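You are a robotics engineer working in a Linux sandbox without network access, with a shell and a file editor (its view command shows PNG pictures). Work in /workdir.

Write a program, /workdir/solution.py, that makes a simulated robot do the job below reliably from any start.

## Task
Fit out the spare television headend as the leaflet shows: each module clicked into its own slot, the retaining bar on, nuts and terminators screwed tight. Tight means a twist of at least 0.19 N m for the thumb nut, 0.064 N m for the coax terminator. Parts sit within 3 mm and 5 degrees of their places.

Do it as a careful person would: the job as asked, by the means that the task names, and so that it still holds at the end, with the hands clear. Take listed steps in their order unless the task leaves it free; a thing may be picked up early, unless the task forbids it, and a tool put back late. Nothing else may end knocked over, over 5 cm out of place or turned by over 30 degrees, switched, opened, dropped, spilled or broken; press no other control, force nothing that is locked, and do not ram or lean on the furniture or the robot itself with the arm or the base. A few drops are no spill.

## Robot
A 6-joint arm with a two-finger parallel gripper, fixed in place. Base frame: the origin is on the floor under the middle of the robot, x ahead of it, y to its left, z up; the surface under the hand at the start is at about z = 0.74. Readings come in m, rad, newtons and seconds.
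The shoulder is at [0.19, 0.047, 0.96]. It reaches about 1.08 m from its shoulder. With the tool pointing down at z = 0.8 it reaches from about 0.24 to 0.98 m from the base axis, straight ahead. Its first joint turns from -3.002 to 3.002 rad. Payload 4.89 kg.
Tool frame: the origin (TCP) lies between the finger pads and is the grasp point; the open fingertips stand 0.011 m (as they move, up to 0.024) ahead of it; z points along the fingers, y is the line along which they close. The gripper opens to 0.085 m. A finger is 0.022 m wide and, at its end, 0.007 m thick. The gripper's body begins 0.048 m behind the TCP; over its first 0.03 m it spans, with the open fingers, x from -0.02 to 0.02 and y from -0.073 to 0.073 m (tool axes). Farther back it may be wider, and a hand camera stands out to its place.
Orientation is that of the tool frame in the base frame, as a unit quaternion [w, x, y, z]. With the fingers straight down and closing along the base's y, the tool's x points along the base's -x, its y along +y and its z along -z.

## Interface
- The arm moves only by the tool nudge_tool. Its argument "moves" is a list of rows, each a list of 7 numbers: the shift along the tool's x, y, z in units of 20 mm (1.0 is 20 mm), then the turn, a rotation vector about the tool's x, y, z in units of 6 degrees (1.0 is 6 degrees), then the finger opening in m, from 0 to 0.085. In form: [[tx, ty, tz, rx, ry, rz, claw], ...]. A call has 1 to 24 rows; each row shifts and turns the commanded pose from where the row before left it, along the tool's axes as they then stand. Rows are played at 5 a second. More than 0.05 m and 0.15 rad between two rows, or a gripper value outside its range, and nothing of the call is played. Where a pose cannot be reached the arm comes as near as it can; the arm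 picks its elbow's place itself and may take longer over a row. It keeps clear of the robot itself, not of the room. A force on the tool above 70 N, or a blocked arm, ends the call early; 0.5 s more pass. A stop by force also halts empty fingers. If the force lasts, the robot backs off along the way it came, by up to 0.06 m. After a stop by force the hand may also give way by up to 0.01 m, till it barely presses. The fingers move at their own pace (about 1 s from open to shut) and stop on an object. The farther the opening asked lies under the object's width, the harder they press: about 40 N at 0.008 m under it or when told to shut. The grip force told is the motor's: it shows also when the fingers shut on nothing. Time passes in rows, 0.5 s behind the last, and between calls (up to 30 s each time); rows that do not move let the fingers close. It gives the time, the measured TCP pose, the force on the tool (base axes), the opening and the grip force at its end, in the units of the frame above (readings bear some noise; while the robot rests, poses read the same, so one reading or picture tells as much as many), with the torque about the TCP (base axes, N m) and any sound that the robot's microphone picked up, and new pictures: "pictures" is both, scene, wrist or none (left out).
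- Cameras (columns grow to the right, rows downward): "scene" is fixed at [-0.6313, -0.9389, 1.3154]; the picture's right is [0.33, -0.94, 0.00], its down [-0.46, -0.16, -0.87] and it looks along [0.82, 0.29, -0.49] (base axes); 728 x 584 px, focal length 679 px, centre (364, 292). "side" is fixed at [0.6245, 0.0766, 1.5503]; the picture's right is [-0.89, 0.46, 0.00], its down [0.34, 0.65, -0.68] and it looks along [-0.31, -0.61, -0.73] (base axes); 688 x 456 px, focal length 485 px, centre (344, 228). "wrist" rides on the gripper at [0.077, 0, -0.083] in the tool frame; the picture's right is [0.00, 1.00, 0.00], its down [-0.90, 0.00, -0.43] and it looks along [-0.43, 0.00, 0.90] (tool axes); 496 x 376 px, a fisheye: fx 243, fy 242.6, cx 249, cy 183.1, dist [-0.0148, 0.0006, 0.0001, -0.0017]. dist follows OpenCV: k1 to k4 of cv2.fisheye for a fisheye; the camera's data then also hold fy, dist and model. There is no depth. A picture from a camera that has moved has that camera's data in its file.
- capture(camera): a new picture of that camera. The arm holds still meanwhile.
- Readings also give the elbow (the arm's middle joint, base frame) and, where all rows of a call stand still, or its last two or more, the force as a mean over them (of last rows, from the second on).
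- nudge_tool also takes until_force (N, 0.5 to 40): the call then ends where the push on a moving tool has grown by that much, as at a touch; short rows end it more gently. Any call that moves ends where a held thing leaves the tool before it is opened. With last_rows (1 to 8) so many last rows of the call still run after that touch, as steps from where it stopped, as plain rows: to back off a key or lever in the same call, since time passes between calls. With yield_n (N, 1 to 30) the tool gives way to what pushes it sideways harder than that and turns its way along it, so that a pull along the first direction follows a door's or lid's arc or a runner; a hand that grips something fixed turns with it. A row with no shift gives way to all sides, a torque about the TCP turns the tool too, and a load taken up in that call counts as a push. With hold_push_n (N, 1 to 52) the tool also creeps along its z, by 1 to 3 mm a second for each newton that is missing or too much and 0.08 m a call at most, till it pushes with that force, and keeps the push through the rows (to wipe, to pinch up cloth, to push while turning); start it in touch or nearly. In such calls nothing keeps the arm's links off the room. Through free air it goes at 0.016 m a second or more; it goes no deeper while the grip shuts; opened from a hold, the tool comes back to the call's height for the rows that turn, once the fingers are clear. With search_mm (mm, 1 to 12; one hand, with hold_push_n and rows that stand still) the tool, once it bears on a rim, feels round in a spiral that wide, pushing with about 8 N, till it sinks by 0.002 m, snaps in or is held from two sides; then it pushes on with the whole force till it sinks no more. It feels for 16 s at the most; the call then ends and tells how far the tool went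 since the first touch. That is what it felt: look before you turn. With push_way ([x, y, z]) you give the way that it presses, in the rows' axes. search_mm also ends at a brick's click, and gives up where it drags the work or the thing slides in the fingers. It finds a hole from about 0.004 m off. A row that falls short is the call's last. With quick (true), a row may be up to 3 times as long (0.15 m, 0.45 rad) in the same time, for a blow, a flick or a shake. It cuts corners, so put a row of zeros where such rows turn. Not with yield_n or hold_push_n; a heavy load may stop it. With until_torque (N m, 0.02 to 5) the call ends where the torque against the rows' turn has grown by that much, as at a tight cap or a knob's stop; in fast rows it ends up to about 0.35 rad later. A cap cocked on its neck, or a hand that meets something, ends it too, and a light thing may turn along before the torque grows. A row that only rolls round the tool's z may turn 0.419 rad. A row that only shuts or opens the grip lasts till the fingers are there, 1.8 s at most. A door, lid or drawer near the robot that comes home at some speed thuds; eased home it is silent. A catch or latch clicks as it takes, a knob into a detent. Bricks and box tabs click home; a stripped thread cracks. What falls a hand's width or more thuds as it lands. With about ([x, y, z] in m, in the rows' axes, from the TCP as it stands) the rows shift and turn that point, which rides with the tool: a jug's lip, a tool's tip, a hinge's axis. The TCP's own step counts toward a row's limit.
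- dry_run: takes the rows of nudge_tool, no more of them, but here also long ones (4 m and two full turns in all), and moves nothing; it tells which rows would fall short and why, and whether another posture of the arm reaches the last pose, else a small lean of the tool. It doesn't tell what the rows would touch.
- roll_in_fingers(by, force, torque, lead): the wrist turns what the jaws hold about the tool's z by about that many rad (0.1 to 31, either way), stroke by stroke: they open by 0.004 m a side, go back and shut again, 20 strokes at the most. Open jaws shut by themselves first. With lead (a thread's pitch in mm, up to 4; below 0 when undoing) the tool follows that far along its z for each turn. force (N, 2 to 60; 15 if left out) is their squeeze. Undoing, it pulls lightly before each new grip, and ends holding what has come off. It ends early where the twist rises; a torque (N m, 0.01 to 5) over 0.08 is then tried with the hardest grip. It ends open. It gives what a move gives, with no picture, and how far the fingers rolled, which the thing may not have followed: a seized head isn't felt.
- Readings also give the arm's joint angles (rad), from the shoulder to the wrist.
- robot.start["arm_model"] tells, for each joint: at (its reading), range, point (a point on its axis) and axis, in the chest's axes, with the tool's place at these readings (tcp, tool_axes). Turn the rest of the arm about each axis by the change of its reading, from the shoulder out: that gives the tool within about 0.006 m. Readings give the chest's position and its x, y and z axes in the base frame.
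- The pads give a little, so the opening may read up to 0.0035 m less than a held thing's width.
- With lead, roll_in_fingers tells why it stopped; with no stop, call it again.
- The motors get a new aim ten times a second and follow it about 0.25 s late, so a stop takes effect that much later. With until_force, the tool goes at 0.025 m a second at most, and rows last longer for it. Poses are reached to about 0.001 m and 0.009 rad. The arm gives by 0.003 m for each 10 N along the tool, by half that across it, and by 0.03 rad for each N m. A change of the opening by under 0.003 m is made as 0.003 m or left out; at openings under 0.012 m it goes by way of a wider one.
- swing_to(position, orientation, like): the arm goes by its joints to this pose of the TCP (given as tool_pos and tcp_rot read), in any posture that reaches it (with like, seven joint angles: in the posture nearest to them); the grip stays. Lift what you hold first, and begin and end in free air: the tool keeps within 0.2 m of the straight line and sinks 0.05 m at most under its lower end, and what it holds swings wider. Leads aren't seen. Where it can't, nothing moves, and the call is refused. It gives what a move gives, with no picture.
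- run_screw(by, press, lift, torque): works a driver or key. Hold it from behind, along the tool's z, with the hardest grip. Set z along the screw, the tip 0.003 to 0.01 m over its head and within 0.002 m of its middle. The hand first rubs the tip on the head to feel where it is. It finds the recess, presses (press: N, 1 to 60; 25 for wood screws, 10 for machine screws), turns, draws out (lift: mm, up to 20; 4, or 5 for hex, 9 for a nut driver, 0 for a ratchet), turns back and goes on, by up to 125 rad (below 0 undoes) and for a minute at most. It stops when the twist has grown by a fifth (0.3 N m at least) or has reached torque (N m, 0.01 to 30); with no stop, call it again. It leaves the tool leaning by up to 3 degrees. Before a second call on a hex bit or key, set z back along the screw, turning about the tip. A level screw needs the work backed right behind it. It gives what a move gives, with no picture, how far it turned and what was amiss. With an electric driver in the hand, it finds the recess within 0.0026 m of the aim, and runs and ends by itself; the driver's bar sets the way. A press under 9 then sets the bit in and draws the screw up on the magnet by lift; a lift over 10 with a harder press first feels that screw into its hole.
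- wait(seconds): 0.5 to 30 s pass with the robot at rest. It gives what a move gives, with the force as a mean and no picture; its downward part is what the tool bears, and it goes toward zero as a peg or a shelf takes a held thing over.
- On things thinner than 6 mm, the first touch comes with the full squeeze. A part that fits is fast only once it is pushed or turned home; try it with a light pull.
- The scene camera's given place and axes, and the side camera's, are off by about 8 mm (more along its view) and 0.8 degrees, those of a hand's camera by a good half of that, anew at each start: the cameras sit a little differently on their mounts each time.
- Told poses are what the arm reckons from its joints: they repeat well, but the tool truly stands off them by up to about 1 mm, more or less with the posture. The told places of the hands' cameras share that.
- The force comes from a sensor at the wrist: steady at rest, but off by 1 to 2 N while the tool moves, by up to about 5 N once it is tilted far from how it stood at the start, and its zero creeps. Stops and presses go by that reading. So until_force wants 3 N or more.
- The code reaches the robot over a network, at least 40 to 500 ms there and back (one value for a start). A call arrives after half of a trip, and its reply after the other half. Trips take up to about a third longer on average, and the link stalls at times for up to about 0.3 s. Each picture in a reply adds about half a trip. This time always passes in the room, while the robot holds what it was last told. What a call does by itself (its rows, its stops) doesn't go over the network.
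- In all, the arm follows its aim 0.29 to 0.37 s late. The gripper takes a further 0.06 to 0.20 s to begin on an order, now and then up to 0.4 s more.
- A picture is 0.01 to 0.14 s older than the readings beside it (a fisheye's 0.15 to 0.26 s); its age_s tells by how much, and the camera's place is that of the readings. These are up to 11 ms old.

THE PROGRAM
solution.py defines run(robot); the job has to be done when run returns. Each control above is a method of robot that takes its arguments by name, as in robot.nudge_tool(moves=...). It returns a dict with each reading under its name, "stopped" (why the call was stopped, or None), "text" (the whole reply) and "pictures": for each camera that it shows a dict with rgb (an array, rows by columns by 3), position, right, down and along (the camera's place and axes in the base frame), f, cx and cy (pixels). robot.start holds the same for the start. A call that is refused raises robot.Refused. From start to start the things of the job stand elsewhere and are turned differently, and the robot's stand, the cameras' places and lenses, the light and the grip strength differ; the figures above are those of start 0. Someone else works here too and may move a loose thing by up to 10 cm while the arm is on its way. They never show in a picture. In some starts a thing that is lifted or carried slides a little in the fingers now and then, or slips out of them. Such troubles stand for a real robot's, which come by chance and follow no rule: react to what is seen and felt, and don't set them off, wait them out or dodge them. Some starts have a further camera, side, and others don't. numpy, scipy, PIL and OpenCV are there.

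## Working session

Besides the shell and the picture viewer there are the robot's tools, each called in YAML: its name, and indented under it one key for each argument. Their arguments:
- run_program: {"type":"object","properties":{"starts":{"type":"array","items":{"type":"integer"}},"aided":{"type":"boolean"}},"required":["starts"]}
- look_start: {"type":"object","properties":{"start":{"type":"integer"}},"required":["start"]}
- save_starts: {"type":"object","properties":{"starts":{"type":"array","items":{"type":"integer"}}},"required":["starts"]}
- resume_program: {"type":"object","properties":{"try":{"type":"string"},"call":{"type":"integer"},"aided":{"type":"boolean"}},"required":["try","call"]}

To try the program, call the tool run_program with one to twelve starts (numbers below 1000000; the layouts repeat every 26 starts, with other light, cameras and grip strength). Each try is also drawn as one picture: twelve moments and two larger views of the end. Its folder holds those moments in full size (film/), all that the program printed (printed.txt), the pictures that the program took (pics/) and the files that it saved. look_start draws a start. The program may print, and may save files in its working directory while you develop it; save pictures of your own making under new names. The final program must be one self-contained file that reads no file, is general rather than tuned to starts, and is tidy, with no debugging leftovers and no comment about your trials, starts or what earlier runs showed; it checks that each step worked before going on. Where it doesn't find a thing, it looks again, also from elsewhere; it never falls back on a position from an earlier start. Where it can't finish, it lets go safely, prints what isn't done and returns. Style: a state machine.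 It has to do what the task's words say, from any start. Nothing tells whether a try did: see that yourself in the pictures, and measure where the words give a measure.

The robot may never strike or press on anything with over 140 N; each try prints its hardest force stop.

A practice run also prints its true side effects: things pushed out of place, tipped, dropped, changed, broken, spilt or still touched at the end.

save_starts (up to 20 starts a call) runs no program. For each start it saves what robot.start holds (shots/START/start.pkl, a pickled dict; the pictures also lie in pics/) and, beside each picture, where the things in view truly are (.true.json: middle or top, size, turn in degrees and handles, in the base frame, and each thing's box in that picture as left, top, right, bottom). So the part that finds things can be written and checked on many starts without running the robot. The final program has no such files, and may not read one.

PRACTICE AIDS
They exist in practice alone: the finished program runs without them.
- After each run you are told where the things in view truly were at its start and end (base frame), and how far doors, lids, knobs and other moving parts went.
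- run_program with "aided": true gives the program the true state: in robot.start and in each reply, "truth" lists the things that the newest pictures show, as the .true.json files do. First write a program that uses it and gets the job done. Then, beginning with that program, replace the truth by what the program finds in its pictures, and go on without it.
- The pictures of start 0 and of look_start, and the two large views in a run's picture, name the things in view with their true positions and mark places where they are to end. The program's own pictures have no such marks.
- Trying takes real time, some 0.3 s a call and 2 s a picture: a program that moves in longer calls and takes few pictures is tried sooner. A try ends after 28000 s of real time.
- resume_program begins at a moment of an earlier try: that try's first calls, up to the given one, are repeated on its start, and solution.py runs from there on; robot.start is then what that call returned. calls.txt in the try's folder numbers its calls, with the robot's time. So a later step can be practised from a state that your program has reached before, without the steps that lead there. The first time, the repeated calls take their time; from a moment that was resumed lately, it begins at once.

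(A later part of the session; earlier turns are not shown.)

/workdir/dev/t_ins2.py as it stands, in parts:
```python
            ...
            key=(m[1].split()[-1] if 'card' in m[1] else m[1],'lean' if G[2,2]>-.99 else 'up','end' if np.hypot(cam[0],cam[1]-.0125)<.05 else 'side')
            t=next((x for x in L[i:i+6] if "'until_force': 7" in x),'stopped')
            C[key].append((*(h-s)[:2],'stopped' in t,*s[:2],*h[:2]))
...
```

run_program:
  starts: [177,178,179,180,181,182,183,184,185,186,187,188]
  aided: true

```text
start 177: the program ran to its end; ended at 2049 s after 522 calls; force stops 0; side effects: none; picture: runs/037_start177/film.png
truly, at the start (base frame, m): retaining bar middle [0.435, -0.374, 0.747], turned 51.0 degrees; power module middle [0.11, -0.647, 0.763], turned 139.0 degrees; fan module middle [0.198, -0.484, 0.758], turned -146.0 degrees; channel card middle [0.731, -0.436, 0.799], turned -134.0 degrees; channel card middle [0.62, -0.393, 0.799], turned -134.0 degrees; channel card middle [0.763, -0.402, 0.799], turned -134.0 degrees; channel card middle [0.715, -0.293, 0.799], turned -134.0 degrees; channel card middle [0.699, -0.469, 0.799], turned -134.0 degrees; channel card middle [0.683, -0.326, 0.799], turned -134.0 degrees; blank filler middle [0.744, -0.202, 0.752], turned -110.0 degrees; thumb nut middle [0.131, -0.791, 0.748], turned 115.0 degrees; thumb nut middle [0.435, -0.912, 0.748], turned 53.0 degrees; coax terminator middle [0.154, -0.74, 0.747], turned -30.0 degrees; coax terminator middle [0.018, -0.777, 0.747], turned 172.0 degrees
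truly, at the end (base frame, m): retaining bar middle [0.426, -0.531, 0.843], turned 45.0 degrees; power module middle [0.533, -0.482, 0.806], turned -135.0 degrees; fan module middle [0.374, -0.641, 0.806], turned -135.0 degrees; channel card middle [0.507, -0.509, 0.805], turned -135.0 degrees; channel card middle [0.489, -0.527, 0.805], turned -135.0 degrees; channel card middle [0.471, -0.545, 0.805], turned -135.0 degrees; channel card middle [0.452, -0.564, 0.805], turned -135.0 degrees; channel card middle [0.434, -0.582, 0.805], turned -135.0 degrees; channel card middle [0.415, -0.6, 0.805], turned -135.0 degrees; blank filler middle [0.397, -0.619, 0.809], turned -136.0 degrees; thumb nut middle [0.32, -0.636, 0.858], turned 47.0 degrees; thumb nut middle [0.531, -0.425, 0.858], turned 66.0 degrees; coax terminator middle [0.31, -0.686, 0.845], turned -28.0 degrees; coax terminator middle [0.339, -0.715, 0.845], turned -61.0 degrees; headend chassis middle [0.438, -0.58, 0.799], turned -135.0 degrees; module stand middle [0.278, -0.84, 0.758], turned -135.0 degrees
power module: it slipped out of the fingers
left thumb nut: it is not where it was
front terminator: it slipped out of the fingers
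front terminator: it slipped out of the fingers
rear terminator: the fingers did not close on it
The headend is fitted out.

start 178: the program ran to its end; ended at 1859 s after 475 calls; force stops 0; side effects: none; picture: runs/037_start178/film.png
truly, at the start (base frame, m): retaining bar middle [0.21, -0.506, 0.747], turned -136.0 degrees; power module middle [0.388, -0.891, 0.763], turned 48.0 degrees; fan module middle [0.162, -0.963, 0.758], turned -107.0 degrees; channel card middle [0.775, -0.414, 0.799], turned -105.0 degrees; channel card middle [0.657, -0.429, 0.799], turned -105.0 degrees; channel card middle [0.788, -0.37, 0.799], turned -105.0 degrees; channel card middle [0.694, -0.296, 0.799], turned -105.0 degrees; channel card middle [0.763, -0.458, 0.799], turned -105.0 degrees; channel card middle [0.682, -0.34, 0.799], turned -105.0 degrees; blank filler middle [0.521, -0.369, 0.758], turned 93.0 degrees; thumb nut middle [0.188, -0.694, 0.748], turned 28.0 degrees; thumb nut middle [0.457, -0.736, 0.748], turned -115.0 degrees; coax terminator middle [0.08, -0.659, 0.747], turned 44.0 degrees; coax terminator middle [0.172, -0.616, 0.747], turned -174.0 degrees; headend chassis middle [0.439, -0.58, 0.799], turned -135.0 degrees
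truly, at the end (base frame, m): retaining bar middle [0.425, -0.53, 0.843], turned -135.0 degrees; power module middle [0.533, -0.482, 0.806], turned -135.0 degrees; fan module middle [0.374, -0.641, 0.806], turned -135.0 degrees; channel card middle [0.507, -0.508, 0.805], turned -135.0 degrees; channel card middle [0.489, -0.527, 0.805], turned -135.0 degrees; channel card middle [0.471, -0.545, 0.805], turned -135.0 degrees; channel card middle [0.452, -0.564, 0.805], turned -135.0 degrees; channel card middle [0.434, -0.582, 0.805], turned -135.0 degrees; channel card middle [0.415, -0.6, 0.805], turned -135.0 degrees; blank filler middle [0.397, -0.619, 0.809], turned -135.0 degrees; thumb nut middle [0.531, -0.425, 0.858], turned -138.0 degrees; thumb nut middle [0.32, -0.636, 0.858], turned 180.0 degrees; coax terminator middle [0.31, -0.686, 0.845], turned -69.0 degrees; coax terminator middle [0.34, -0.715, 0.845], turned 130.0 degrees; headend chassis middle [0.438, -0.58, 0.799], turned -135.0 degrees; module stand middle [0.278, -0.84, 0.758], turned -135.0 degrees
left thumb nut: the fingers did not close on it
left thumb nut: it is not where it was
left thumb nut: it did not come tight
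The headend is fitted out.

start 179: the program ran to its end; ended at 2041 s after 493 calls; force stops 0; side effects: none; picture: runs/037_start179/film.png
truly, at the start (base frame, m): retaining bar middle [0.305, -0.628, 0.747], turned -136.0 degrees; power module middle [0.122, -0.803, 0.763], turned -153.0 degrees; fan module middle [0.154, -1.012, 0.758], turned -78.0 degrees; channel card middle [0.744, -0.456, 0.799], turned -120.0 degrees; channel card middle [0.626, -0.441, 0.799], turned -120.0 degrees; channel card middle [0.767, -0.416, 0.799], turned -120.0 degrees; channel card middle [0.694, -0.321, 0.799], turned -120.0 degrees; channel card middle [0.722, -0.496, 0.799], turned -120.0 degrees; channel card middle [0.671, -0.361, 0.799], turned -120.0 degrees; blank filler middle [0.318, -0.536, 0.759], turned 146.0 degrees; thumb nut middle [0.494, -0.862, 0.748], turned 5.0 degrees; coax terminator middle [0.224, -0.633, 0.747], turned 155.0 degrees; coax terminator middle [0.037, -0.86, 0.747], turned -138.0 degrees; headend chassis middle [0.439, -0.65, 0.799], turned -135.0 degrees
truly, at the end (base frame, m): retaining bar middle [0.425, -0.602, 0.843], turned 45.0 degrees; power module middle [0.533, -0.553, 0.806], turned -135.0 degrees; fan module middle [0.374, -0.712, 0.806], turned -135.0 degrees; channel card middle [0.507, -0.579, 0.805], turned -135.0 degrees; channel card middle [0.489, -0.598, 0.805], turned -135.0 degrees; channel card middle [0.47, -0.616, 0.805], turned -135.0 degrees; channel card middle [0.452, -0.634, 0.805], turned -135.0 degrees; channel card middle [0.434, -0.653, 0.805], turned -135.0 degrees; channel card middle [0.415, -0.671, 0.805], turned -135.0 degrees; blank filler middle [0.397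, -0.689, 0.809], turned -135.0 degrees; thumb nut middle [0.531, -0.496, 0.858], turned -51.0 degrees; thumb nut middle [0.319, -0.707, 0.858], turned 127.0 degrees; coax terminator middle [0.31, -0.756, 0.845], turned -118.0 degrees; coax terminator middle [0.339, -0.786, 0.845], turned 26.0 degrees; headend chassis middle [0.438, -0.65, 0.799], turned -135.0 degrees; module stand middle [0.278, -0.91, 0.758], turned -135.0 degrees
The headend is fitted out.

start 180: the program ran to its end; ended at 2048 s after 503 calls; force stops 0; side effects: none; picture: runs/037_start180/film.png
truly, at the start (base frame, m): retaining bar middle [0.451, -0.443, 0.747], turned -133.0 degrees; power module middle [0.138, -0.633, 0.763], turned -180.0 degrees; fan module middle [0.263, -0.982, 0.758], turned 85.0 degrees; channel card middle [0.853, -0.398, 0.799], turned -117.0 degrees; channel card middle [0.734, -0.39, 0.799], turned -117.0 degrees; channel card middle [0.873, -0.357, 0.799], turned -117.0 degrees; channel card middle [0.796, -0.267, 0.799], turned -117.0 degrees; channel card middle [0.832, -0.44, 0.799], turned -117.0 degrees; channel card middle [0.775, -0.308, 0.799], turned -117.0 degrees; blank filler middle [0.858, -0.199, 0.752], turned 118.0 degrees; thumb nut middle [0.262, -0.464, 0.748], turned 2.0 degrees; thumb nut middle [0.223, -0.784, 0.748], turned -101.0 degrees; coax terminator middle [0.252, -0.726, 0.747], turned -167.0 degrees; coax terminator middle [0.501, -0.749, 0.747], turned -12.0 degrees; headend chassis middle [0.509, -0.58, 0.799], turned -135.0 degrees
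truly, at the end (base frame, m): retaining bar middle [0.496, -0.531, 0.843], turned -135.0 degrees; power module middle [0.604, -0.482, 0.806], turned -135.0 degrees; fan module middle [0.445, -0.641, 0.806], turned -135.0 degrees; channel card middle [0.578, -0.508, 0.805], turned -135.0 degrees; channel card middle [0.56, -0.527, 0.805], turned -135.0 degrees; channel card middle [0.541, -0.545, 0.805], turned -135.0 degrees; channel card middle [0.523, -0.564, 0.805], turned -135.0 degrees; channel card middle [0.504, -0.582, 0.805], turned -135.0 degrees; channel card middle [0.486, -0.6, 0.805], turned -135.0 degrees; blank filler middle [0.468, -0.619, 0.809], turned -135.0 degrees; thumb nut middle [0.602, -0.425, 0.858], turned -61.0 degrees; thumb nut middle [0.39, -0.636, 0.858], turned -178.0 degrees; coax terminator middle [0.38, -0.686, 0.845], turned 80.0 degrees; coax terminator middle [0.41, -0.715, 0.845], turned -117.0 degrees; headend chassis middle [0.509, -0.58, 0.799], turned -135.0 degrees; module stand middle [0.348, -0.84, 0.758], turned -135.0 degrees
white card: it slipped out of the fingers
fan module: it slipped out of the fingers
The headend is fitted out.

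start 181: the program ran to its end; ended at 1999 s after 488 calls; force stops 0; side effects: none; picture: runs/037_start181/film.png
truly, at the start (base frame, m): retaining bar middle [0.589, -0.376, 0.747], turned 102.0 degrees; power module middle [0.941, -0.312, 0.763], turned 0.0 degrees; fan module middle [0.94, -0.186, 0.758], turned -156.0 degrees; channel card middle [0.874, 0.169, 0.799], turned -113.0 degrees; channel card middle [0.754, 0.17, 0.799], turned -113.0 degrees; channel card middle [0.892, 0.212, 0.799], turned -113.0 degrees; channel card middle [0.809, 0.297, 0.799], turned -113.0 degrees; channel card middle [0.855, 0.127, 0.799], turned -113.0 degrees; channel card middle [0.79, 0.255, 0.799], turned -113.0 degrees; blank filler middle [0.6, -0.014, 0.752], turned -76.0 degrees; thumb nut middle [0.669, -0.138, 0.748], turned 171.0 degrees; thumb nut middle [0.872, -0.597, 0.748], turned 101.0 degrees; coax terminator middle [0.847, -0.263, 0.747], turned -94.0 degrees; coax terminator middle [0.717, -0.506, 0.747], turned 167.0 degrees
truly, at the end (base frame, m): retaining bar middle [0.726, -0.125, 0.843], turned 90.0 degrees; power module middle [0.768, -0.014, 0.806], turned -90.0 degrees; fan module middle [0.768, -0.239, 0.806], turned -90.0 degrees; channel card middle [0.768, -0.051, 0.805], turned -90.0 degrees; channel card middle [0.768, -0.077, 0.805], turned -90.0 degrees; channel card middle [0.768, -0.103, 0.805], turned -90.0 degrees; channel card middle [0.768, -0.129, 0.805], turned -90.0 degrees; channel card middle [0.768, -0.155, 0.805], turned -90.0 degrees; channel card middle [0.768, -0.181, 0.805], turned -90.0 degrees; blank filler middle [0.768, -0.207, 0.809], turned -90.0 degrees; thumb nut middle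 [0.726, 0.025, 0.858], turned 92.0 degrees; thumb nut middle [0.726, -0.274, 0.858], turned -19.0 degrees; coax terminator middle [0.796, -0.316, 0.845], turned 100.0 degrees; coax terminator middle [0.754, -0.316, 0.845], turned -114.0 degrees; headend chassis middle [0.77, -0.15, 0.799], turned -90.0 degrees; module stand middle [0.84, -0.448, 0.758], turned -90.0 degrees
The headend is fitted out.

start 182: the program ran to its end; ended at 2174 s after 550 calls; force stops 0; side effects: none; picture: runs/037_start182/film.png
truly, at the start (base frame, m): retaining bar middle [0.315, -0.905, 0.747], turned 55.0 degrees; power module middle [0.368, -0.724, 0.763], turned 132.0 degrees; fan module middle [-0.075, -0.927, 0.758], turned 84.0 degrees; channel card middle [0.62, -0.391, 0.799], turned -120.0 degrees; channel card middle [0.501, -0.377, 0.799], turned -120.0 degrees; channel card middle [0.643, -0.351, 0.799], turned -120.0 degrees; channel card middle [0.57, -0.257, 0.799], turned -120.0 degrees; channel card middle [0.597, -0.431, 0.799], turned -120.0 degrees; channel card middle [0.547, -0.297, 0.799], turned -120.0 degrees; blank filler middle [0.306, -0.443, 0.752], turned 125.0 degrees; thumb nut middle [0.032, -0.697, 0.748], turned -93.0 degrees; thumb nut middle [0.088, -0.821, 0.748], turned 84.0 degrees; coax terminator middle [0.02, -0.869, 0.747], turned -56.0 degrees; coax terminator middle [0.05, -0.611, 0.747], turned -128.0 degrees; headend chassis middle [0.332, -0.615, 0.799], turned -135.0 degrees
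truly, at the end (base frame, m): retaining bar middle [0.319, -0.566, 0.843], turned 45.0 degrees; power module middle [0.427, -0.517, 0.806], turned -135.0 degrees; fan module middle [0.268, -0.677, 0.806], turned -135.0 degrees; channel card middle [0.401, -0.544, 0.805], turned -135.0 degrees; channel card middle [0.383, -0.562, 0.805], turned -135.0 degrees; channel card middle [0.364, -0.581, 0.805], turned -135.0 degrees; channel card middle [0.346, -0.599, 0.805], turned -135.0 degrees; channel card middle [0.328, -0.618, 0.805], turned -135.0 degrees; channel card middle [0.309, -0.636, 0.805], turned -135.0 degrees; blank filler middle [0.291, -0.654, 0.809], turned -135.0 degrees; thumb nut middle [0.425, -0.46, 0.858], turned -48.0 degrees; thumb nut middle [0.214, -0.672, 0.858], turned 24.0 degrees; coax terminator middle [0.233, -0.751, 0.845], turned 61.0 degrees; coax terminator middle [0.204, -0.721, 0.845], turned 117.0 degrees; headend chassis middle [0.332, -0.615, 0.799], turned -135.0 degrees; module stand middle [0.172, -0.875, 0.758], turned -135.0 degrees
front terminator: it slipped out of the fingers
front terminator: it slipped out of the fingers
front terminator: it slipped out of the fingers
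The headend is fitted out.

start 183: the program ran to its end; ended at 1929 s after 485 calls; force stops 0; side effects: none; picture: runs/037_start183/film.png
truly, at the start (base frame, m): retaining bar middle [0.299, -0.402, 0.747], turned 19.0 degrees; power module middle [0.337, -0.849, 0.763], turned 51.0 degrees; fan module middle [0.026, -0.868, 0.758], turned -68.0 degrees; channel card middle [0.606, -0.336, 0.799], turned -130.0 degrees; channel card middle [0.493, -0.3, 0.799], turned -130.0 degrees; channel card middle [0.636, -0.301, 0.799], turned -130.0 degrees; channel card middle [0.582, -0.195, 0.799], turned -130.0 degrees; channel card middle [0.577, -0.371, 0.799], turned -130.0 degrees; channel card middle [0.552, -0.23, 0.799], turned -130.0 degrees; blank filler middle [0.438, -0.206, 0.752], turned 139.0 degrees; thumb nut middle [0.065, -0.706, 0.748], turned -140.0 degrees; thumb nut middle [0.43, -0.703, 0.748], turned 132.0 degrees; coax terminator middle [0.125, -0.763, 0.747], turned -34.0 degrees; coax terminator middle [0.176, -0.58, 0.747], turned -21.0 degrees; card stand middle [0.581, -0.284, 0.758], turned -130.0 degrees
truly, at the end (base frame, m): retaining bar middle [0.355, -0.53, 0.843], turned -135.0 degrees; power module middle [0.462, -0.482, 0.806], turned -135.0 degrees; fan module middle [0.303, -0.641, 0.806], turned -135.0 degrees; channel card middle [0.436, -0.508, 0.805], turned -135.0 degrees; channel card middle [0.418, -0.527, 0.805], turned -135.0 degrees; channel card middle [0.4, -0.545, 0.805], turned -135.0 degrees; channel card middle [0.381, -0.564, 0.805], turned -135.0 degrees; channel card middle [0.363, -0.582, 0.805], turned -135.0 degrees; channel card middle [0.345, -0.601, 0.805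], turned -135.0 degrees; blank filler middle [0.326, -0.619, 0.809], turned -135.0 degrees; thumb nut middle [0.249, -0.636, 0.858], turned 146.0 degrees; thumb nut middle [0.46, -0.425, 0.858], turned 81.0 degrees; coax terminator middle [0.269, -0.716, 0.845], turned -137.0 degrees; coax terminator middle [0.239, -0.686, 0.845], turned -134.0 degrees; headend chassis middle [0.368, -0.58, 0.799], turned -135.0 degrees; module stand middle [0.207, -0.84, 0.758], turned -135.0 degrees
retaining bar: the fingers did not close on it
retaining bar: it is not where it was
The headend is fitted out.

start 184: the program ran to its end; ended at 1901 s after 477 calls; force stops 0; side effects: none; picture: runs/037_start184/film.png
truly, at the start (base frame, m): retaining bar middle [0.557, -0.7, 0.747], turned 54.0 degrees; power module middle [0.157, -0.663, 0.763], turned 43.0 degrees; fan module middle [0.01, -0.761, 0.758], turned 34.0 degrees; channel card middle [0.686, -0.478, 0.799], turned -136.0 degrees; channel card middle [0.577, -0.431, 0.799], turned -136.0 degrees; channel card middle [0.719, -0.446, 0.799], turned -136.0 degrees; channel card middle [0.676, -0.335, 0.799], turned -136.0 degrees; channel card middle [0.653, -0.51, 0.799], turned -136.0 degrees; channel card middle [0.643, -0.367, 0.799], turned -136.0 degrees; blank filler middle [0.746, -0.264, 0.752], turned -110.0 degrees; thumb nut middle [0.509, -0.861, 0.748], turned 135.0 degrees; thumb nut middle [0.245, -0.61, 0.748], turned -174.0 degrees; coax terminator middle [0.093, -0.92, 0.747], turned -163.0 degrees; coax terminator middle [0.35, -0.91, 0.747], turned -109.0 degrees; card stand middle [0.666, -0.424, 0.758], turned -136.0 degrees; headend chassis middle [0.403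, -0.615, 0.799], turned -135.0 degrees
truly, at the end (base frame, m): retaining bar middle [0.391, -0.566, 0.843], turned 45.0 degrees; power module middle [0.498, -0.517, 0.806], turned -135.0 degrees; fan module middle [0.339, -0.676, 0.806], turned -135.0 degrees; channel card middle [0.472, -0.544, 0.805], turned -135.0 degrees; channel card middle [0.453, -0.562, 0.805], turned -135.0 degrees; channel card middle [0.435, -0.58, 0.805], turned -135.0 degrees; channel card middle [0.417, -0.599, 0.805], turned -135.0 degrees; channel card middle [0.398, -0.617, 0.805], turned -135.0 degrees; channel card middle [0.38, -0.636, 0.805], turned -135.0 degrees; blank filler middle [0.362, -0.654, 0.809], turned -135.0 degrees; thumb nut middle [0.495, -0.46, 0.858], turned 46.0 degrees; thumb nut middle [0.284, -0.672, 0.858], turned 112.0 degrees; coax terminator middle [0.304, -0.751, 0.845], turned -155.0 degrees; coax terminator middle [0.274, -0.721, 0.845], turned 73.0 degrees; headend chassis middle [0.403, -0.615, 0.799], turned -135.0 degrees; module stand middle [0.242, -0.875, 0.758], turned -135.0 degrees
The headend is fitted out.

start 185: the program ran to its end; ended at 1869 s after 481 calls; force stops 0; side effects: none; picture: runs/037_start185/film.png
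truly, at the start (base frame, m): retaining bar middle [0.541, 0.534, 0.747], turned 154.0 degrees; power module middle [0.691, 0.008, 0.763], turned -179.0 degrees; fan module middle [0.555, 0.136, 0.758], turned -57.0 degrees; channel card middle [0.303, 0.777, 0.799], turned -30.0 degrees; channel card middle [0.288, 0.659, 0.799], turned -30.0 degrees; channel card middle [0.263, 0.8, 0.799], turned -30.0 degrees; channel card middle [0.169, 0.727, 0.799], turned -30.0 degrees; channel card middle [0.343, 0.754, 0.799], turned -30.0 degrees; channel card middle [0.209, 0.704, 0.799], turned -30.0 degrees; blank filler middle [0.198, 0.501, 0.752], turned 134.0 degrees; thumb nut middle [0.377, 0.372, 0.748], turned 160.0 degrees; thumb nut middle [0.615, 0.207, 0.748], turned 158.0 degrees; coax terminator middle [0.742, 0.384, 0.747], turned 134.0 degrees; coax terminator middle [0.472, 0.193, 0.747], turned -64.0 degrees; headend chassis middle [0.438, 0.438, 0.799], turned -45.0 degrees; module stand middle [0.698, 0.278, 0.758], turned -45.0 degrees
truly, at the end (base frame, m): retaining bar middle [0.388, 0.425, 0.843], turned -45.0 degrees; power module middle [0.341, 0.533, 0.806], turned -45.0 degrees; fan module middle [0.5, 0.374, 0.806], turned -45.0 degrees; channel card middle [0.367, 0.507, 0.805], turned -45.0 degrees; channel card middle [0.386, 0.489, 0.805], turned -45.0 degrees; channel card middle [0.404, 0.47, 0.805], turned -45.0 degrees; channel card middle [0.422, 0.452, 0.805], turned -45.0 degrees; channel card middle [0.441, 0.434, 0.805], turned -45.0 degrees; channel card middle [0.459, 0.415, 0.805], turned -45.0 degrees; blank filler middle [0.477, 0.397, 0.809], turned -45.0 degrees; thumb nut middle [0.283, 0.531, 0.858], turned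 1.0 degrees; thumb nut middle [0.495, 0.319, 0.858], turned 90.0 degrees; coax terminator middle [0.574, 0.339, 0.845], turned 117.0 degrees; coax terminator middle [0.544, 0.31, 0.845], turned 132.0 degrees; headend chassis middle [0.438, 0.438, 0.799], turned -45.0 degrees; module stand middle [0.698, 0.278, 0.758], turned -45.0 degrees
yellow card: it slipped out of the fingers
blank filler: it did not go into its slot
fan module: it is not where it was
left thumb nut: it did not find its thread
The headend is fitted out.

start 186: the program ran to its end; ended at 1972 s after 453 calls; force stops 0; side effects: none; picture: runs/037_start186/film.png
truly, at the start (base frame, m): retaining bar middle [0.652, -0.579, 0.747], turned 52.0 degrees; power module middle [0.429, -0.89, 0.763], turned -107.0 degrees; fan module middle [0.186, -0.997, 0.758], turned -124.0 degrees; channel card middle [0.652, -0.413, 0.799], turned -137.0 degrees; channel card middle [0.544, -0.364, 0.799], turned -137.0 degrees; channel card middle [0.686, -0.381, 0.799], turned -137.0 degrees; channel card middle [0.645, -0.27, 0.799], turned -137.0 degrees; channel card middle [0.619, -0.444, 0.799], turned -137.0 degrees; channel card middle [0.611, -0.301, 0.799], turned -137.0 degrees; blank filler middle [0.455, -0.321, 0.752], turned 140.0 degrees; thumb nut middle [0.231, -0.49, 0.748], turned -160.0 degrees; thumb nut middle [0.187, -0.813, 0.748], turned -69.0 degrees; coax terminator middle [0.049, -0.828, 0.747], turned 105.0 degrees; coax terminator middle [0.028, -0.875, 0.747], turned -170.0 degrees; card stand middle [0.633, -0.358, 0.758], turned -137.0 degrees
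truly, at the end (base frame, m): retaining bar middle [0.461, -0.565, 0.843], turned 45.0 degrees; power module middle [0.569, -0.518, 0.806], turned -135.0 degrees; fan module middle [0.409, -0.677, 0.806], turned -135.0 degrees; channel card middle [0.543, -0.544, 0.805], turned -135.0 degrees; channel card middle [0.524, -0.562, 0.805], turned -135.0 degrees; channel card middle [0.506, -0.581, 0.805], turned -135.0 degrees; channel card middle [0.488, -0.599, 0.805], turned -135.0 degrees; channel card middle [0.469, -0.618, 0.805], turned -135.0 degrees; channel card middle [0.451, -0.636, 0.805], turned -135.0 degrees; blank filler middle [0.432, -0.654, 0.809], turned -135.0 degrees; thumb nut middle [0.566, -0.46, 0.858], turned 109.0 degrees; thumb nut middle [0.355, -0.672, 0.858], turned -156.0 degrees; coax terminator middle [0.345, -0.721, 0.845], turned -162.0 degrees; coax terminator middle [0.375, -0.751, 0.845], turned 100.0 degrees; headend chassis middle [0.474, -0.615, 0.799], turned -135.0 degrees; module stand middle [0.313, -0.875, 0.758], turned -135.0 degrees
The headend is fitted out.

start 187: the program ran to its end; ended at 1772 s after 438 calls; force stops 0; side effects: none; picture: runs/037_start187/film.png
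truly, at the start (base frame, m): retaining bar middle [0.528, -0.127, 0.747], turned 107.0 degrees; power module middle [0.662, -0.525, 0.763], turned -26.0 degrees; fan module middle [0.775, -0.705, 0.758], turned -154.0 degrees; channel card middle [0.779, 0.172, 0.799], turned -66.0 degrees; channel card middle [0.697, 0.085, 0.799], turned -66.0 degrees; channel card middle [0.76, 0.214, 0.799], turned -66.0 degrees; channel card middle [0.641, 0.212, 0.799], turned -66.0 degrees; channel card middle [0.797, 0.13, 0.799], turned -66.0 degrees; channel card middle [0.66, 0.17, 0.799], turned -66.0 degrees; blank filler middle [0.834, -0.104, 0.752], turned 36.0 degrees; thumb nut middle [0.554, -0.512, 0.748], turned 39.0 degrees; thumb nut middle [0.598, -0.64, 0.748], turned 100.0 degrees; coax terminator middle [0.651, -0.716, 0.747], turned 91.0 degrees; coax terminator middle [0.606, -0.362, 0.747], turned 142.0 degrees; headend chassis middle [0.72, -0.2, 0.799], turned -90.0 degrees
truly, at the end (base frame, m): retaining bar middle [0.676, -0.175, 0.843], turned 90.0 degrees; power module middle [0.718, -0.064, 0.806], turned -90.0 degrees; fan module middle [0.718, -0.289, 0.806], turned -90.0 degrees; channel card middle [0.719, -0.101, 0.805], turned -90.0 degrees; channel card middle [0.719, -0.127, 0.805], turned -90.0 degrees; channel card middle [0.719, -0.153, 0.805], turned -90.0 degrees; channel card middle [0.719, -0.179, 0.805], turned -90.0 degrees; channel card middle [0.719, -0.205, 0.805], turned -90.0 degrees; channel card middle [0.719, -0.231, 0.805], turned -90.0 degrees; blank filler middle [0.719, -0.257, 0.809], turned -90.0 degrees; thumb nut middle [0.676, -0.025, 0.858], turned -11.0 degrees; thumb nut middle [0.676, -0.324,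 0.858], turned 41.0 degrees; coax terminator middle [0.704, -0.366, 0.845], turned -61.0 degrees; coax terminator middle [0.746, -0.366, 0.845], turned -88.0 degrees; headend chassis middle [0.72, -0.2, 0.799], turned -90.0 degrees; module stand middle [0.79, -0.498, 0.758], turned -90.0 degrees
The headend is fitted out.

start 188: the program ran to its end; ended at 1903 s after 474 calls; force stops 0; side effects: none; picture: runs/037_start188/film.png
truly, at the start (base frame, m): retaining bar middle [0.258, -0.436, 0.747], turned -147.0 degrees; power module middle [-0.051, -0.955, 0.763], turned 88.0 degrees; fan module middle [0.491, -0.762, 0.758], turned 12.0 degrees; channel card middle [0.67, -0.507, 0.799], turned -144.0 degrees; channel card middle [0.568, -0.445, 0.799], turned -144.0 degrees; channel card middle [0.707, -0.48, 0.799], turned -144.0 degrees; channel card middle [0.68, -0.364, 0.799], turned -144.0 degrees; channel card middle [0.633, -0.534, 0.799], turned -144.0 degrees; channel card middle [0.643, -0.391, 0.799], turned -144.0 degrees; blank filler middle [0.637, -0.636, 0.752], turned 125.0 degrees; thumb nut middle [0.053, -0.643, 0.748], turned -61.0 degrees; thumb nut middle [0.094, -0.848, 0.748], turned -129.0 degrees; coax terminator middle [0.151, -0.661, 0.747], turned 86.0 degrees; coax terminator middle [-0.001, -0.712, 0.747], turned 140.0 degrees
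truly, at the end (base frame, m): retaining bar middle [0.355, -0.601, 0.843], turned -135.0 degrees; power module middle [0.462, -0.553, 0.806], turned -135.0 degrees; fan module middle [0.303, -0.712, 0.806], turned -135.0 degrees; channel card middle [0.437, -0.579, 0.805], turned -135.0 degrees; channel card middle [0.418, -0.597, 0.805], turned -135.0 degrees; channel card middle [0.4, -0.616, 0.805], turned -135.0 degrees; channel card middle [0.381, -0.634, 0.805], turned -135.0 degrees; channel card middle [0.363, -0.653, 0.805], turned -135.0 degrees; channel card middle [0.345, -0.671, 0.805], turned -135.0 degrees; blank filler middle [0.326, -0.69, 0.81], turned -135.0 degrees; thumb nut middle [0.46, -0.496, 0.858], turned -120.0 degrees; thumb nut middle [0.249, -0.707, 0.858], turned 177.0 degrees; coax terminator middle [0.239, -0.757, 0.845], turned -122.0 degrees; coax terminator middle [0.269, -0.786, 0.845], turned 103.0 degrees; headend chassis middle [0.368, -0.65, 0.799], turned -135.0 degrees; module stand middle [0.207, -0.91, 0.758], turned -135.0 degrees
The headend is fitted out.
```

```bash
cd /workdir; for r in 037_start177 037_start182; do echo == $r; grep -v '^   view' runs/$r/notes.txt | sed -n '/inspect front term/,$p' | awk '/plan cost|from hand/{p=$0} /  (level|polish)/{l=$0} /> grasp/{print p; print l; g=1} /!!/{print; g=0} /> (put_down|start_thread)/{print; g=0} g&&/^   c/' | sed "s/ cpu.*//; s/ r\[[-0-9,]*\]//; s/'until_force': /uf/; s/; the commanded.*//; s/ F\[[-0-9.,]*\]//" | cut -c1-150 | head -52; done
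```

```text
== 037_start177
  plan cost 1.91 stops 1 grasp 3 w15 lift 0.025
  level front terminator 1.00 at[315,-88,7] tilt90 moved 0.0 TRUE[1.3,0.3,-1.1]
   c336 t1413.2 n1 p[195.7,-764.6,800.0] d[0.2,0.1,0.2] o0.0331   
   c337 t1416.7 n14 p[168.4,-749.0,767.0] d[0.5,-0.1,-1.0] o0.0331 {uf6}  
   c338 t1418.3 n1 p[168.4,-749.0,767.0] d[0.5,-0.1,-1.0] o0.0148   
   c339 t1420.3 n6 p[168.4,-748.6,792.0] d[0.5,0.3,-1.0] o0.0148 {uf15}  
   c340 t1424.7 n14 p[160.9,-734.6,804.7] d[0.6,0.3,-0.7] o0.0044  stopped in row 14: the held thing left the tool
!! front terminator: it slipped out of the fingers
  plan cost 2.14 stops 1 grasp 19 w15 lift 0.025
  level front terminator 1.00 at[325,-84,7] tilt90 moved 0.0 TRUE[1.2,0.3,-1.1]
   c353 t1475.5 n1 p[171.6,-777.6,808.4] d[-0.0,0.6,-0.2] o0.0331   
   c354 t1479.1 n14 p[157.2,-761.0,769.5] d[0.2,0.0,-0.1] o0.0331 {uf6}  
   c355 t1480.7 n1 p[156.1,-761.1,769.5] d[-0.9,-0.1,-0.1] o0.014   
   c356 t1482.7 n6 p[156.4,-761.3,794.7] d[-0.6,-0.3,0.1] o0.014 {uf15}  
   c357 t1487.5 n16 p[141.7,-754.2,815.1] d[-0.2,-0.3,0.1] o0.014   
   c358 t1490.5 n16 p[126.2,-750.4,801.0] d[-0.4,-0.2,11.0] o0.0044  stopped in row 12: the held thing left the tool
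!! front terminator: it slipped out of the fingers
  plan cost 3.82 stops 2 grasp 24 w15 lift 0.025
  level front terminator 1.00 at[411,-143,10] tilt180 moved 0.0 TRUE[2.0,0.8,-0.8]
   c369 t1553.3 n1 p[62.2,-719.3,800.2] d[0.1,0.3,0.2] o0.0331   
   c370 t1556.9 n14 p[52.0,-749.7,768.3] d[-0.2,0.2,0.1] o0.0331 {uf6}  
   c371 t1558.5 n1 p[52.1,-749.6,768.3] d[-0.1,0.3,0.1] o0.014   
   c372 t1560.4 n6 p[52.2,-749.4,793.0] d[0.0,0.5,-0.2] o0.014 {uf15}  
   c373 t1564.7 n15 p[105.7,-650.0,814.0] d[0.7,0.3,-0.1] o0.014   
   c374 t1568.5 n15 p[153.2,-560.2,793.0] d[-0.1,0.2,-0.1] o0.014   
> put_down front terminator t1568 w2658
  plan cost 1.90 stops 1 grasp 18 w15 lift 0.025
  level front terminator 1.00 at[170,-220,7] tilt90 moved 0.0 TRUE[0.9,1.2,-1.1]
   c388 t1613.8 n1 p[188.0,-502.9,800.3] d[-0.2,-0.5,0.5] o0.0331   
   c389 t1617.4 n14 p[171.0,-529.5,767.9] d[-0.4,-0.1,-0.1] o0.0331 {uf6}  
   c390 t1619.0 n1 p[171.0,-529.5,768.1] d[-0.4,-0.1,0.1] o0.014   
   c391 t1621.0 n6 p[171.4,-529.9,792.9] d[0.0,-0.5,-0.1] o0.014 {uf15}  
   c392 t1625.8 n16 p[160.4,-551.9,823.1] d[0.2,-0.1,-0.4] o0.014   
   c393 t1629.6 n15 p[152.4,-562.4,792.6] d[0.2,0.0,-0.4] o0.014   
> put_down front terminator t1630 w2745
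  plan cost 0.67 stops 0 grasp 0 w15 lift 0.025
  level front terminator 1.00 at[170,-220,10] tilt0 moved 0.0 TRUE[0.6,0.3,-0.8]
   c403 t1654.8 n1 p[162.3,-544.1,814.3] d[-0.1,0.2,-0.2] o0.0335   
   c404 t1658.4 n14 p[162.6,-544.2,769.2] d[0.2,0.1,-0.3] o0.0335 {uf6}  
   c405 t1660.0 n1 p[162.6,-544.2,769.3] d[0.2,0.1,-0.2] o0.0148   
   c406 t1662.0 n6 p[162.7,-543.9,794.3] d[0.3,0.4,-0.2] o0.0148 {uf15}  
   c407 t1668.2 n21 p[308.6,-686.4,886.5] d[-0.2,-0.3,-0.3] o0.0148   
> start_thread front terminator t1668 w2800
  plan cost 1.93 stops 1 grasp 3 w15 lift 0.025
  level rear terminator 1.00 at[438,-158,7] tilt90 moved 0.0 TRUE[2.0,0.6,-1.1]
   c427 t1822.2 n1 p[-33.2,-771.8,799.5] d[-0.3,0.1,-0.3] o0.0335   
   c428 t1825.8 n14 p[-1.6,-776.1,767.8] d[-0.3,-0.5,-0.2] o0.0335 {uf6}  
   c429 t1827.2 n1 p[-2.0,-775.9,768.5] d[-0.7,-0.3,0.5] o0.0052  stopped in row 1: the held thing left the tool
   c430 t1828.5 n1 p[-2.0,-775.9,768.5] d[0.0,0.0,0.0] o0.0331   
!! rear terminator: the fingers did not close on it
  plan cost 2.06 stops 1 grasp 19 w15 lift 0.025
  level rear terminator 1.00 at[429,-153,7] tilt90 moved 0.0 TRUE[0.9,0.4,-1.1]
== 037_start182
  plan cost 1.89 stops 1 grasp 3 w15 lift 0.025
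  level front terminator 1.00 at[197,-202,7] tilt90 moved 0.0 TRUE[-1.2,-0.6,-1.4]
   c339 t1422.1 n1 p[20.7,-649.4,800.2] d[-0.6,0.1,0.1] o0.0329   
   c340 t1425.7 n14 p[40.3,-624.1,768.4] d[-0.3,0.1,0.1] o0.0329 {uf6}  
   c341 t1427.3 n1 p[40.3,-624.2,768.4] d[-0.3,-0.0,0.1] o0.0147   
   c342 t1429.3 n6 p[40.4,-624.4,792.4] d[-0.2,-0.2,-0.9] o0.0147 {uf15}  
   c343 t1432.2 n16 p[40.5,-624.7,815.1] d[-9.7,-8.5,-4.2] o0.0055  stopped in row 5: the held thing left the tool
!! front terminator: it slipped out of the fingers
  plan cost 2.52 stops 2 grasp 14 w20 lift 0.025
  level front terminator 1.00 at[293,-174,7] tilt90 moved 0.0 TRUE[-0.5,-0.9,-1.4]
   c356 t1507.3 n1 p[2.8,-697.7,817.7] d[-0.7,0.4,0.2] o0.0384   
   c357 t1510.9 n14 p[3.1,-697.6,772.3] d[-0.4,0.5,-0.2] o0.0384 {uf6}  
   c358 t1512.5 n1 p[3.1,-697.7,772.4] d[-0.4,0.4,-0.1] o0.02   
   c359 t1514.5 n6 p[3.1,-697.7,797.5] d[-0.4,0.4,0.0] o0.02 {uf15}  
   c360 t1517.6 n11 p[3.2,-697.7,797.2] d[-0.5,0.0,-0.1] o0.02   
> put_down front terminator t1518 w2501
  plan cost 1.92 stops 1 grasp 3 w15 lift 0.025
  level front terminator 1.00 at[292,-172,7] tilt90 moved 0.0 TRUE[-0.6,-1.1,-1.4]
   c373 t1560.7 n1 p[-45.2,-699.0,800.0] d[-0.5,0.1,-0.1] o0.0336   
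   c374 t1564.3 n14 p[-13.1,-698.4,767.8] d[-0.3,0.6,-0.5] o0.0336 {uf6}  
   c375 t1565.9 n1 p[-13.1,-698.4,767.8] d[-0.3,0.6,-0.5] o0.014   
   c376 t1568.0 n6 p[-13.1,-698.7,792.5] d[-0.3,0.3,-0.8] o0.014 {uf15}  
   c377 t1570.2 n16 p[-11.2,-698.1,814.7] d[-11.8,-5.8,-0.4] o0.0053  stopped in row 5: the held thing left the tool
!! front terminator: it slipped out of the fingers
  plan cost 1.96 stops 1 grasp 3 w15 lift 0.025
  level front terminator 1.00 at[389,-257,7] tilt90 moved 0.0 TRUE[-1.0,-0.7,-1.4]
   c391 t1618.6 n1 p[-75.5,-713.1,800.4] d[-0.4,0.1,0.3] o0.0331   
   c392 t1622.3 n14 p[-106.9,-709.2,767.9] d[-0.2,0.2,-0.4] o0.0331 {uf6}  
   c393 t1623.9 n1 p[-106.8,-709.3,768.1] d[-0.1,0.1,-0.2] o0.0136   
   c394 t1625.9 n6 p[-107.1,-709.4,792.8] d[-0.4,-0.0,-0.5] o0.0136 {uf15}  
   c395 t1633.4 n24 p[-11.4,-747.2,800.3] d[-0.1,0.2,-0.7] o0.0136   
   c396 t1638.8 n23 p[-114.9,-690.8,792.9] d[-0.6,-0.4,-0.4] o0.0136   
> put_down front terminator t1639 w2664
  plan cost 0.67 stops 0 grasp 0 w15 lift 0.025
  level front terminator 1.00 at[390,-257,10] tilt0 moved 0.0 TRUE[-0.8,-1.6,-1.1]
   c407 t1669.1 n1 p[-123.6,-707.7,814.1] d[0.6,-0.3,-0.7] o0.0329   
   c408 t1672.7 n14 p[-124.1,-707.0,769.2] d[0.1,0.4,-0.6] o0.0329 {uf6}  
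   c409 t1674.3 n1 p[-124.1,-707.0,769.2] d[0.1,0.4,-0.6] o0.0147   
   c410 t1676.3 n6 p[-124.1,-706.9,794.6] d[0.1,0.5,-0.2] o0.0147 {uf15}  
   c411 t1680.9 n13 p[63.2,-732.7,875.2] d[-30.0,-0.7,-8.2] o0.0055  stopped in row 12: the held thing left the tool
!! front terminator: it slipped out of the fingers
  plan cost 0.67 stops 0 grasp 0 w15 lift 0.025
  level front terminator 1.00 at[320,-156,10] tilt0 moved 0.0 TRUE[-1.6,-1.6,-1.1]
   c421 t1711.2 n1 p[-3.4,-730.2,814.3] d[-0.0,0.2,-0.5] o0.0329   
   c422 t1714.9 n14 p[-3.4,-730.3,769.5] d[-0.0,0.1,-0.3] o0.0329 {uf6}  
   c423 t1716.5 n1 p[-3.4,-730.3,769.5] d[-0.0,0.1,-0.3] o0.0147   
   c424 t1718.5 n6 p[-3.4,-729.9,794.7] d[-0.0,0.5,-0.1] o0.0147 {uf15}  
   c425 t1724.7 n21 p[204.2,-720.2,886.7] d[0.2,0.1,0.1] o0.0147   
> start_thread front terminator t1725 w2780
  plan cost 2.59 stops 2 grasp 29 w20 lift 0.025
  level rear terminator 1.00 at[401,-41,7] tilt90 moved 0.0 TRUE[-0.7,-0.9,-1.4]
   c447 t1913.0 n1 p[20.9,-868.3,816.8] d[0.2,-0.2,-0.7] o0.0384   
```

```bash
cd /workdir && python dev/build.py final && python dev/lint.py | head -20 && wc solution.py && diff -rq src /tmp/src_036; grep -n -i -E "trial|start [0-9]|run [0-9]|earlier|debug|truth|TODO" solution.py | head -20
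```

```text
2334 lines
unused top run
undefined top k
longest line 157 over 140: 9
['def open(self):', 'print("Not done: " + ", ".join(left) if left else "The headend is fitted out.")', 'print(f"{part.name}: {trouble}")']
  2333  15317 123991 solution.py
1032:    """Improves the likeliest seeds of each attitude by trial, with the given shifts and turns."""
1040:        trials = nudged(np.repeat(seeds, 12, axis=0), kind.shape.centre, moves[:, :3], moves[:, 3:])
1041:        rated = rating(kind, sightings, trials).reshape(-1, 12)
1043:        seeds[better] = trials[12 * np.arange(len(best)) + rated.argmax(axis=1)][better]
1609:            trial = copy.copy(grasp)
1610:            trial.tool = inv(pads @ rot_y(swing * DEG) @ inv(pads) @ held)
1611:            trial.final = grasp.final and self.kind.fit_for_seat(held)
1613:                cost, place = self.onward(trial, stops)
1615:                    return self.move(trial, Hold(0, None, None), 0, held, place)
```

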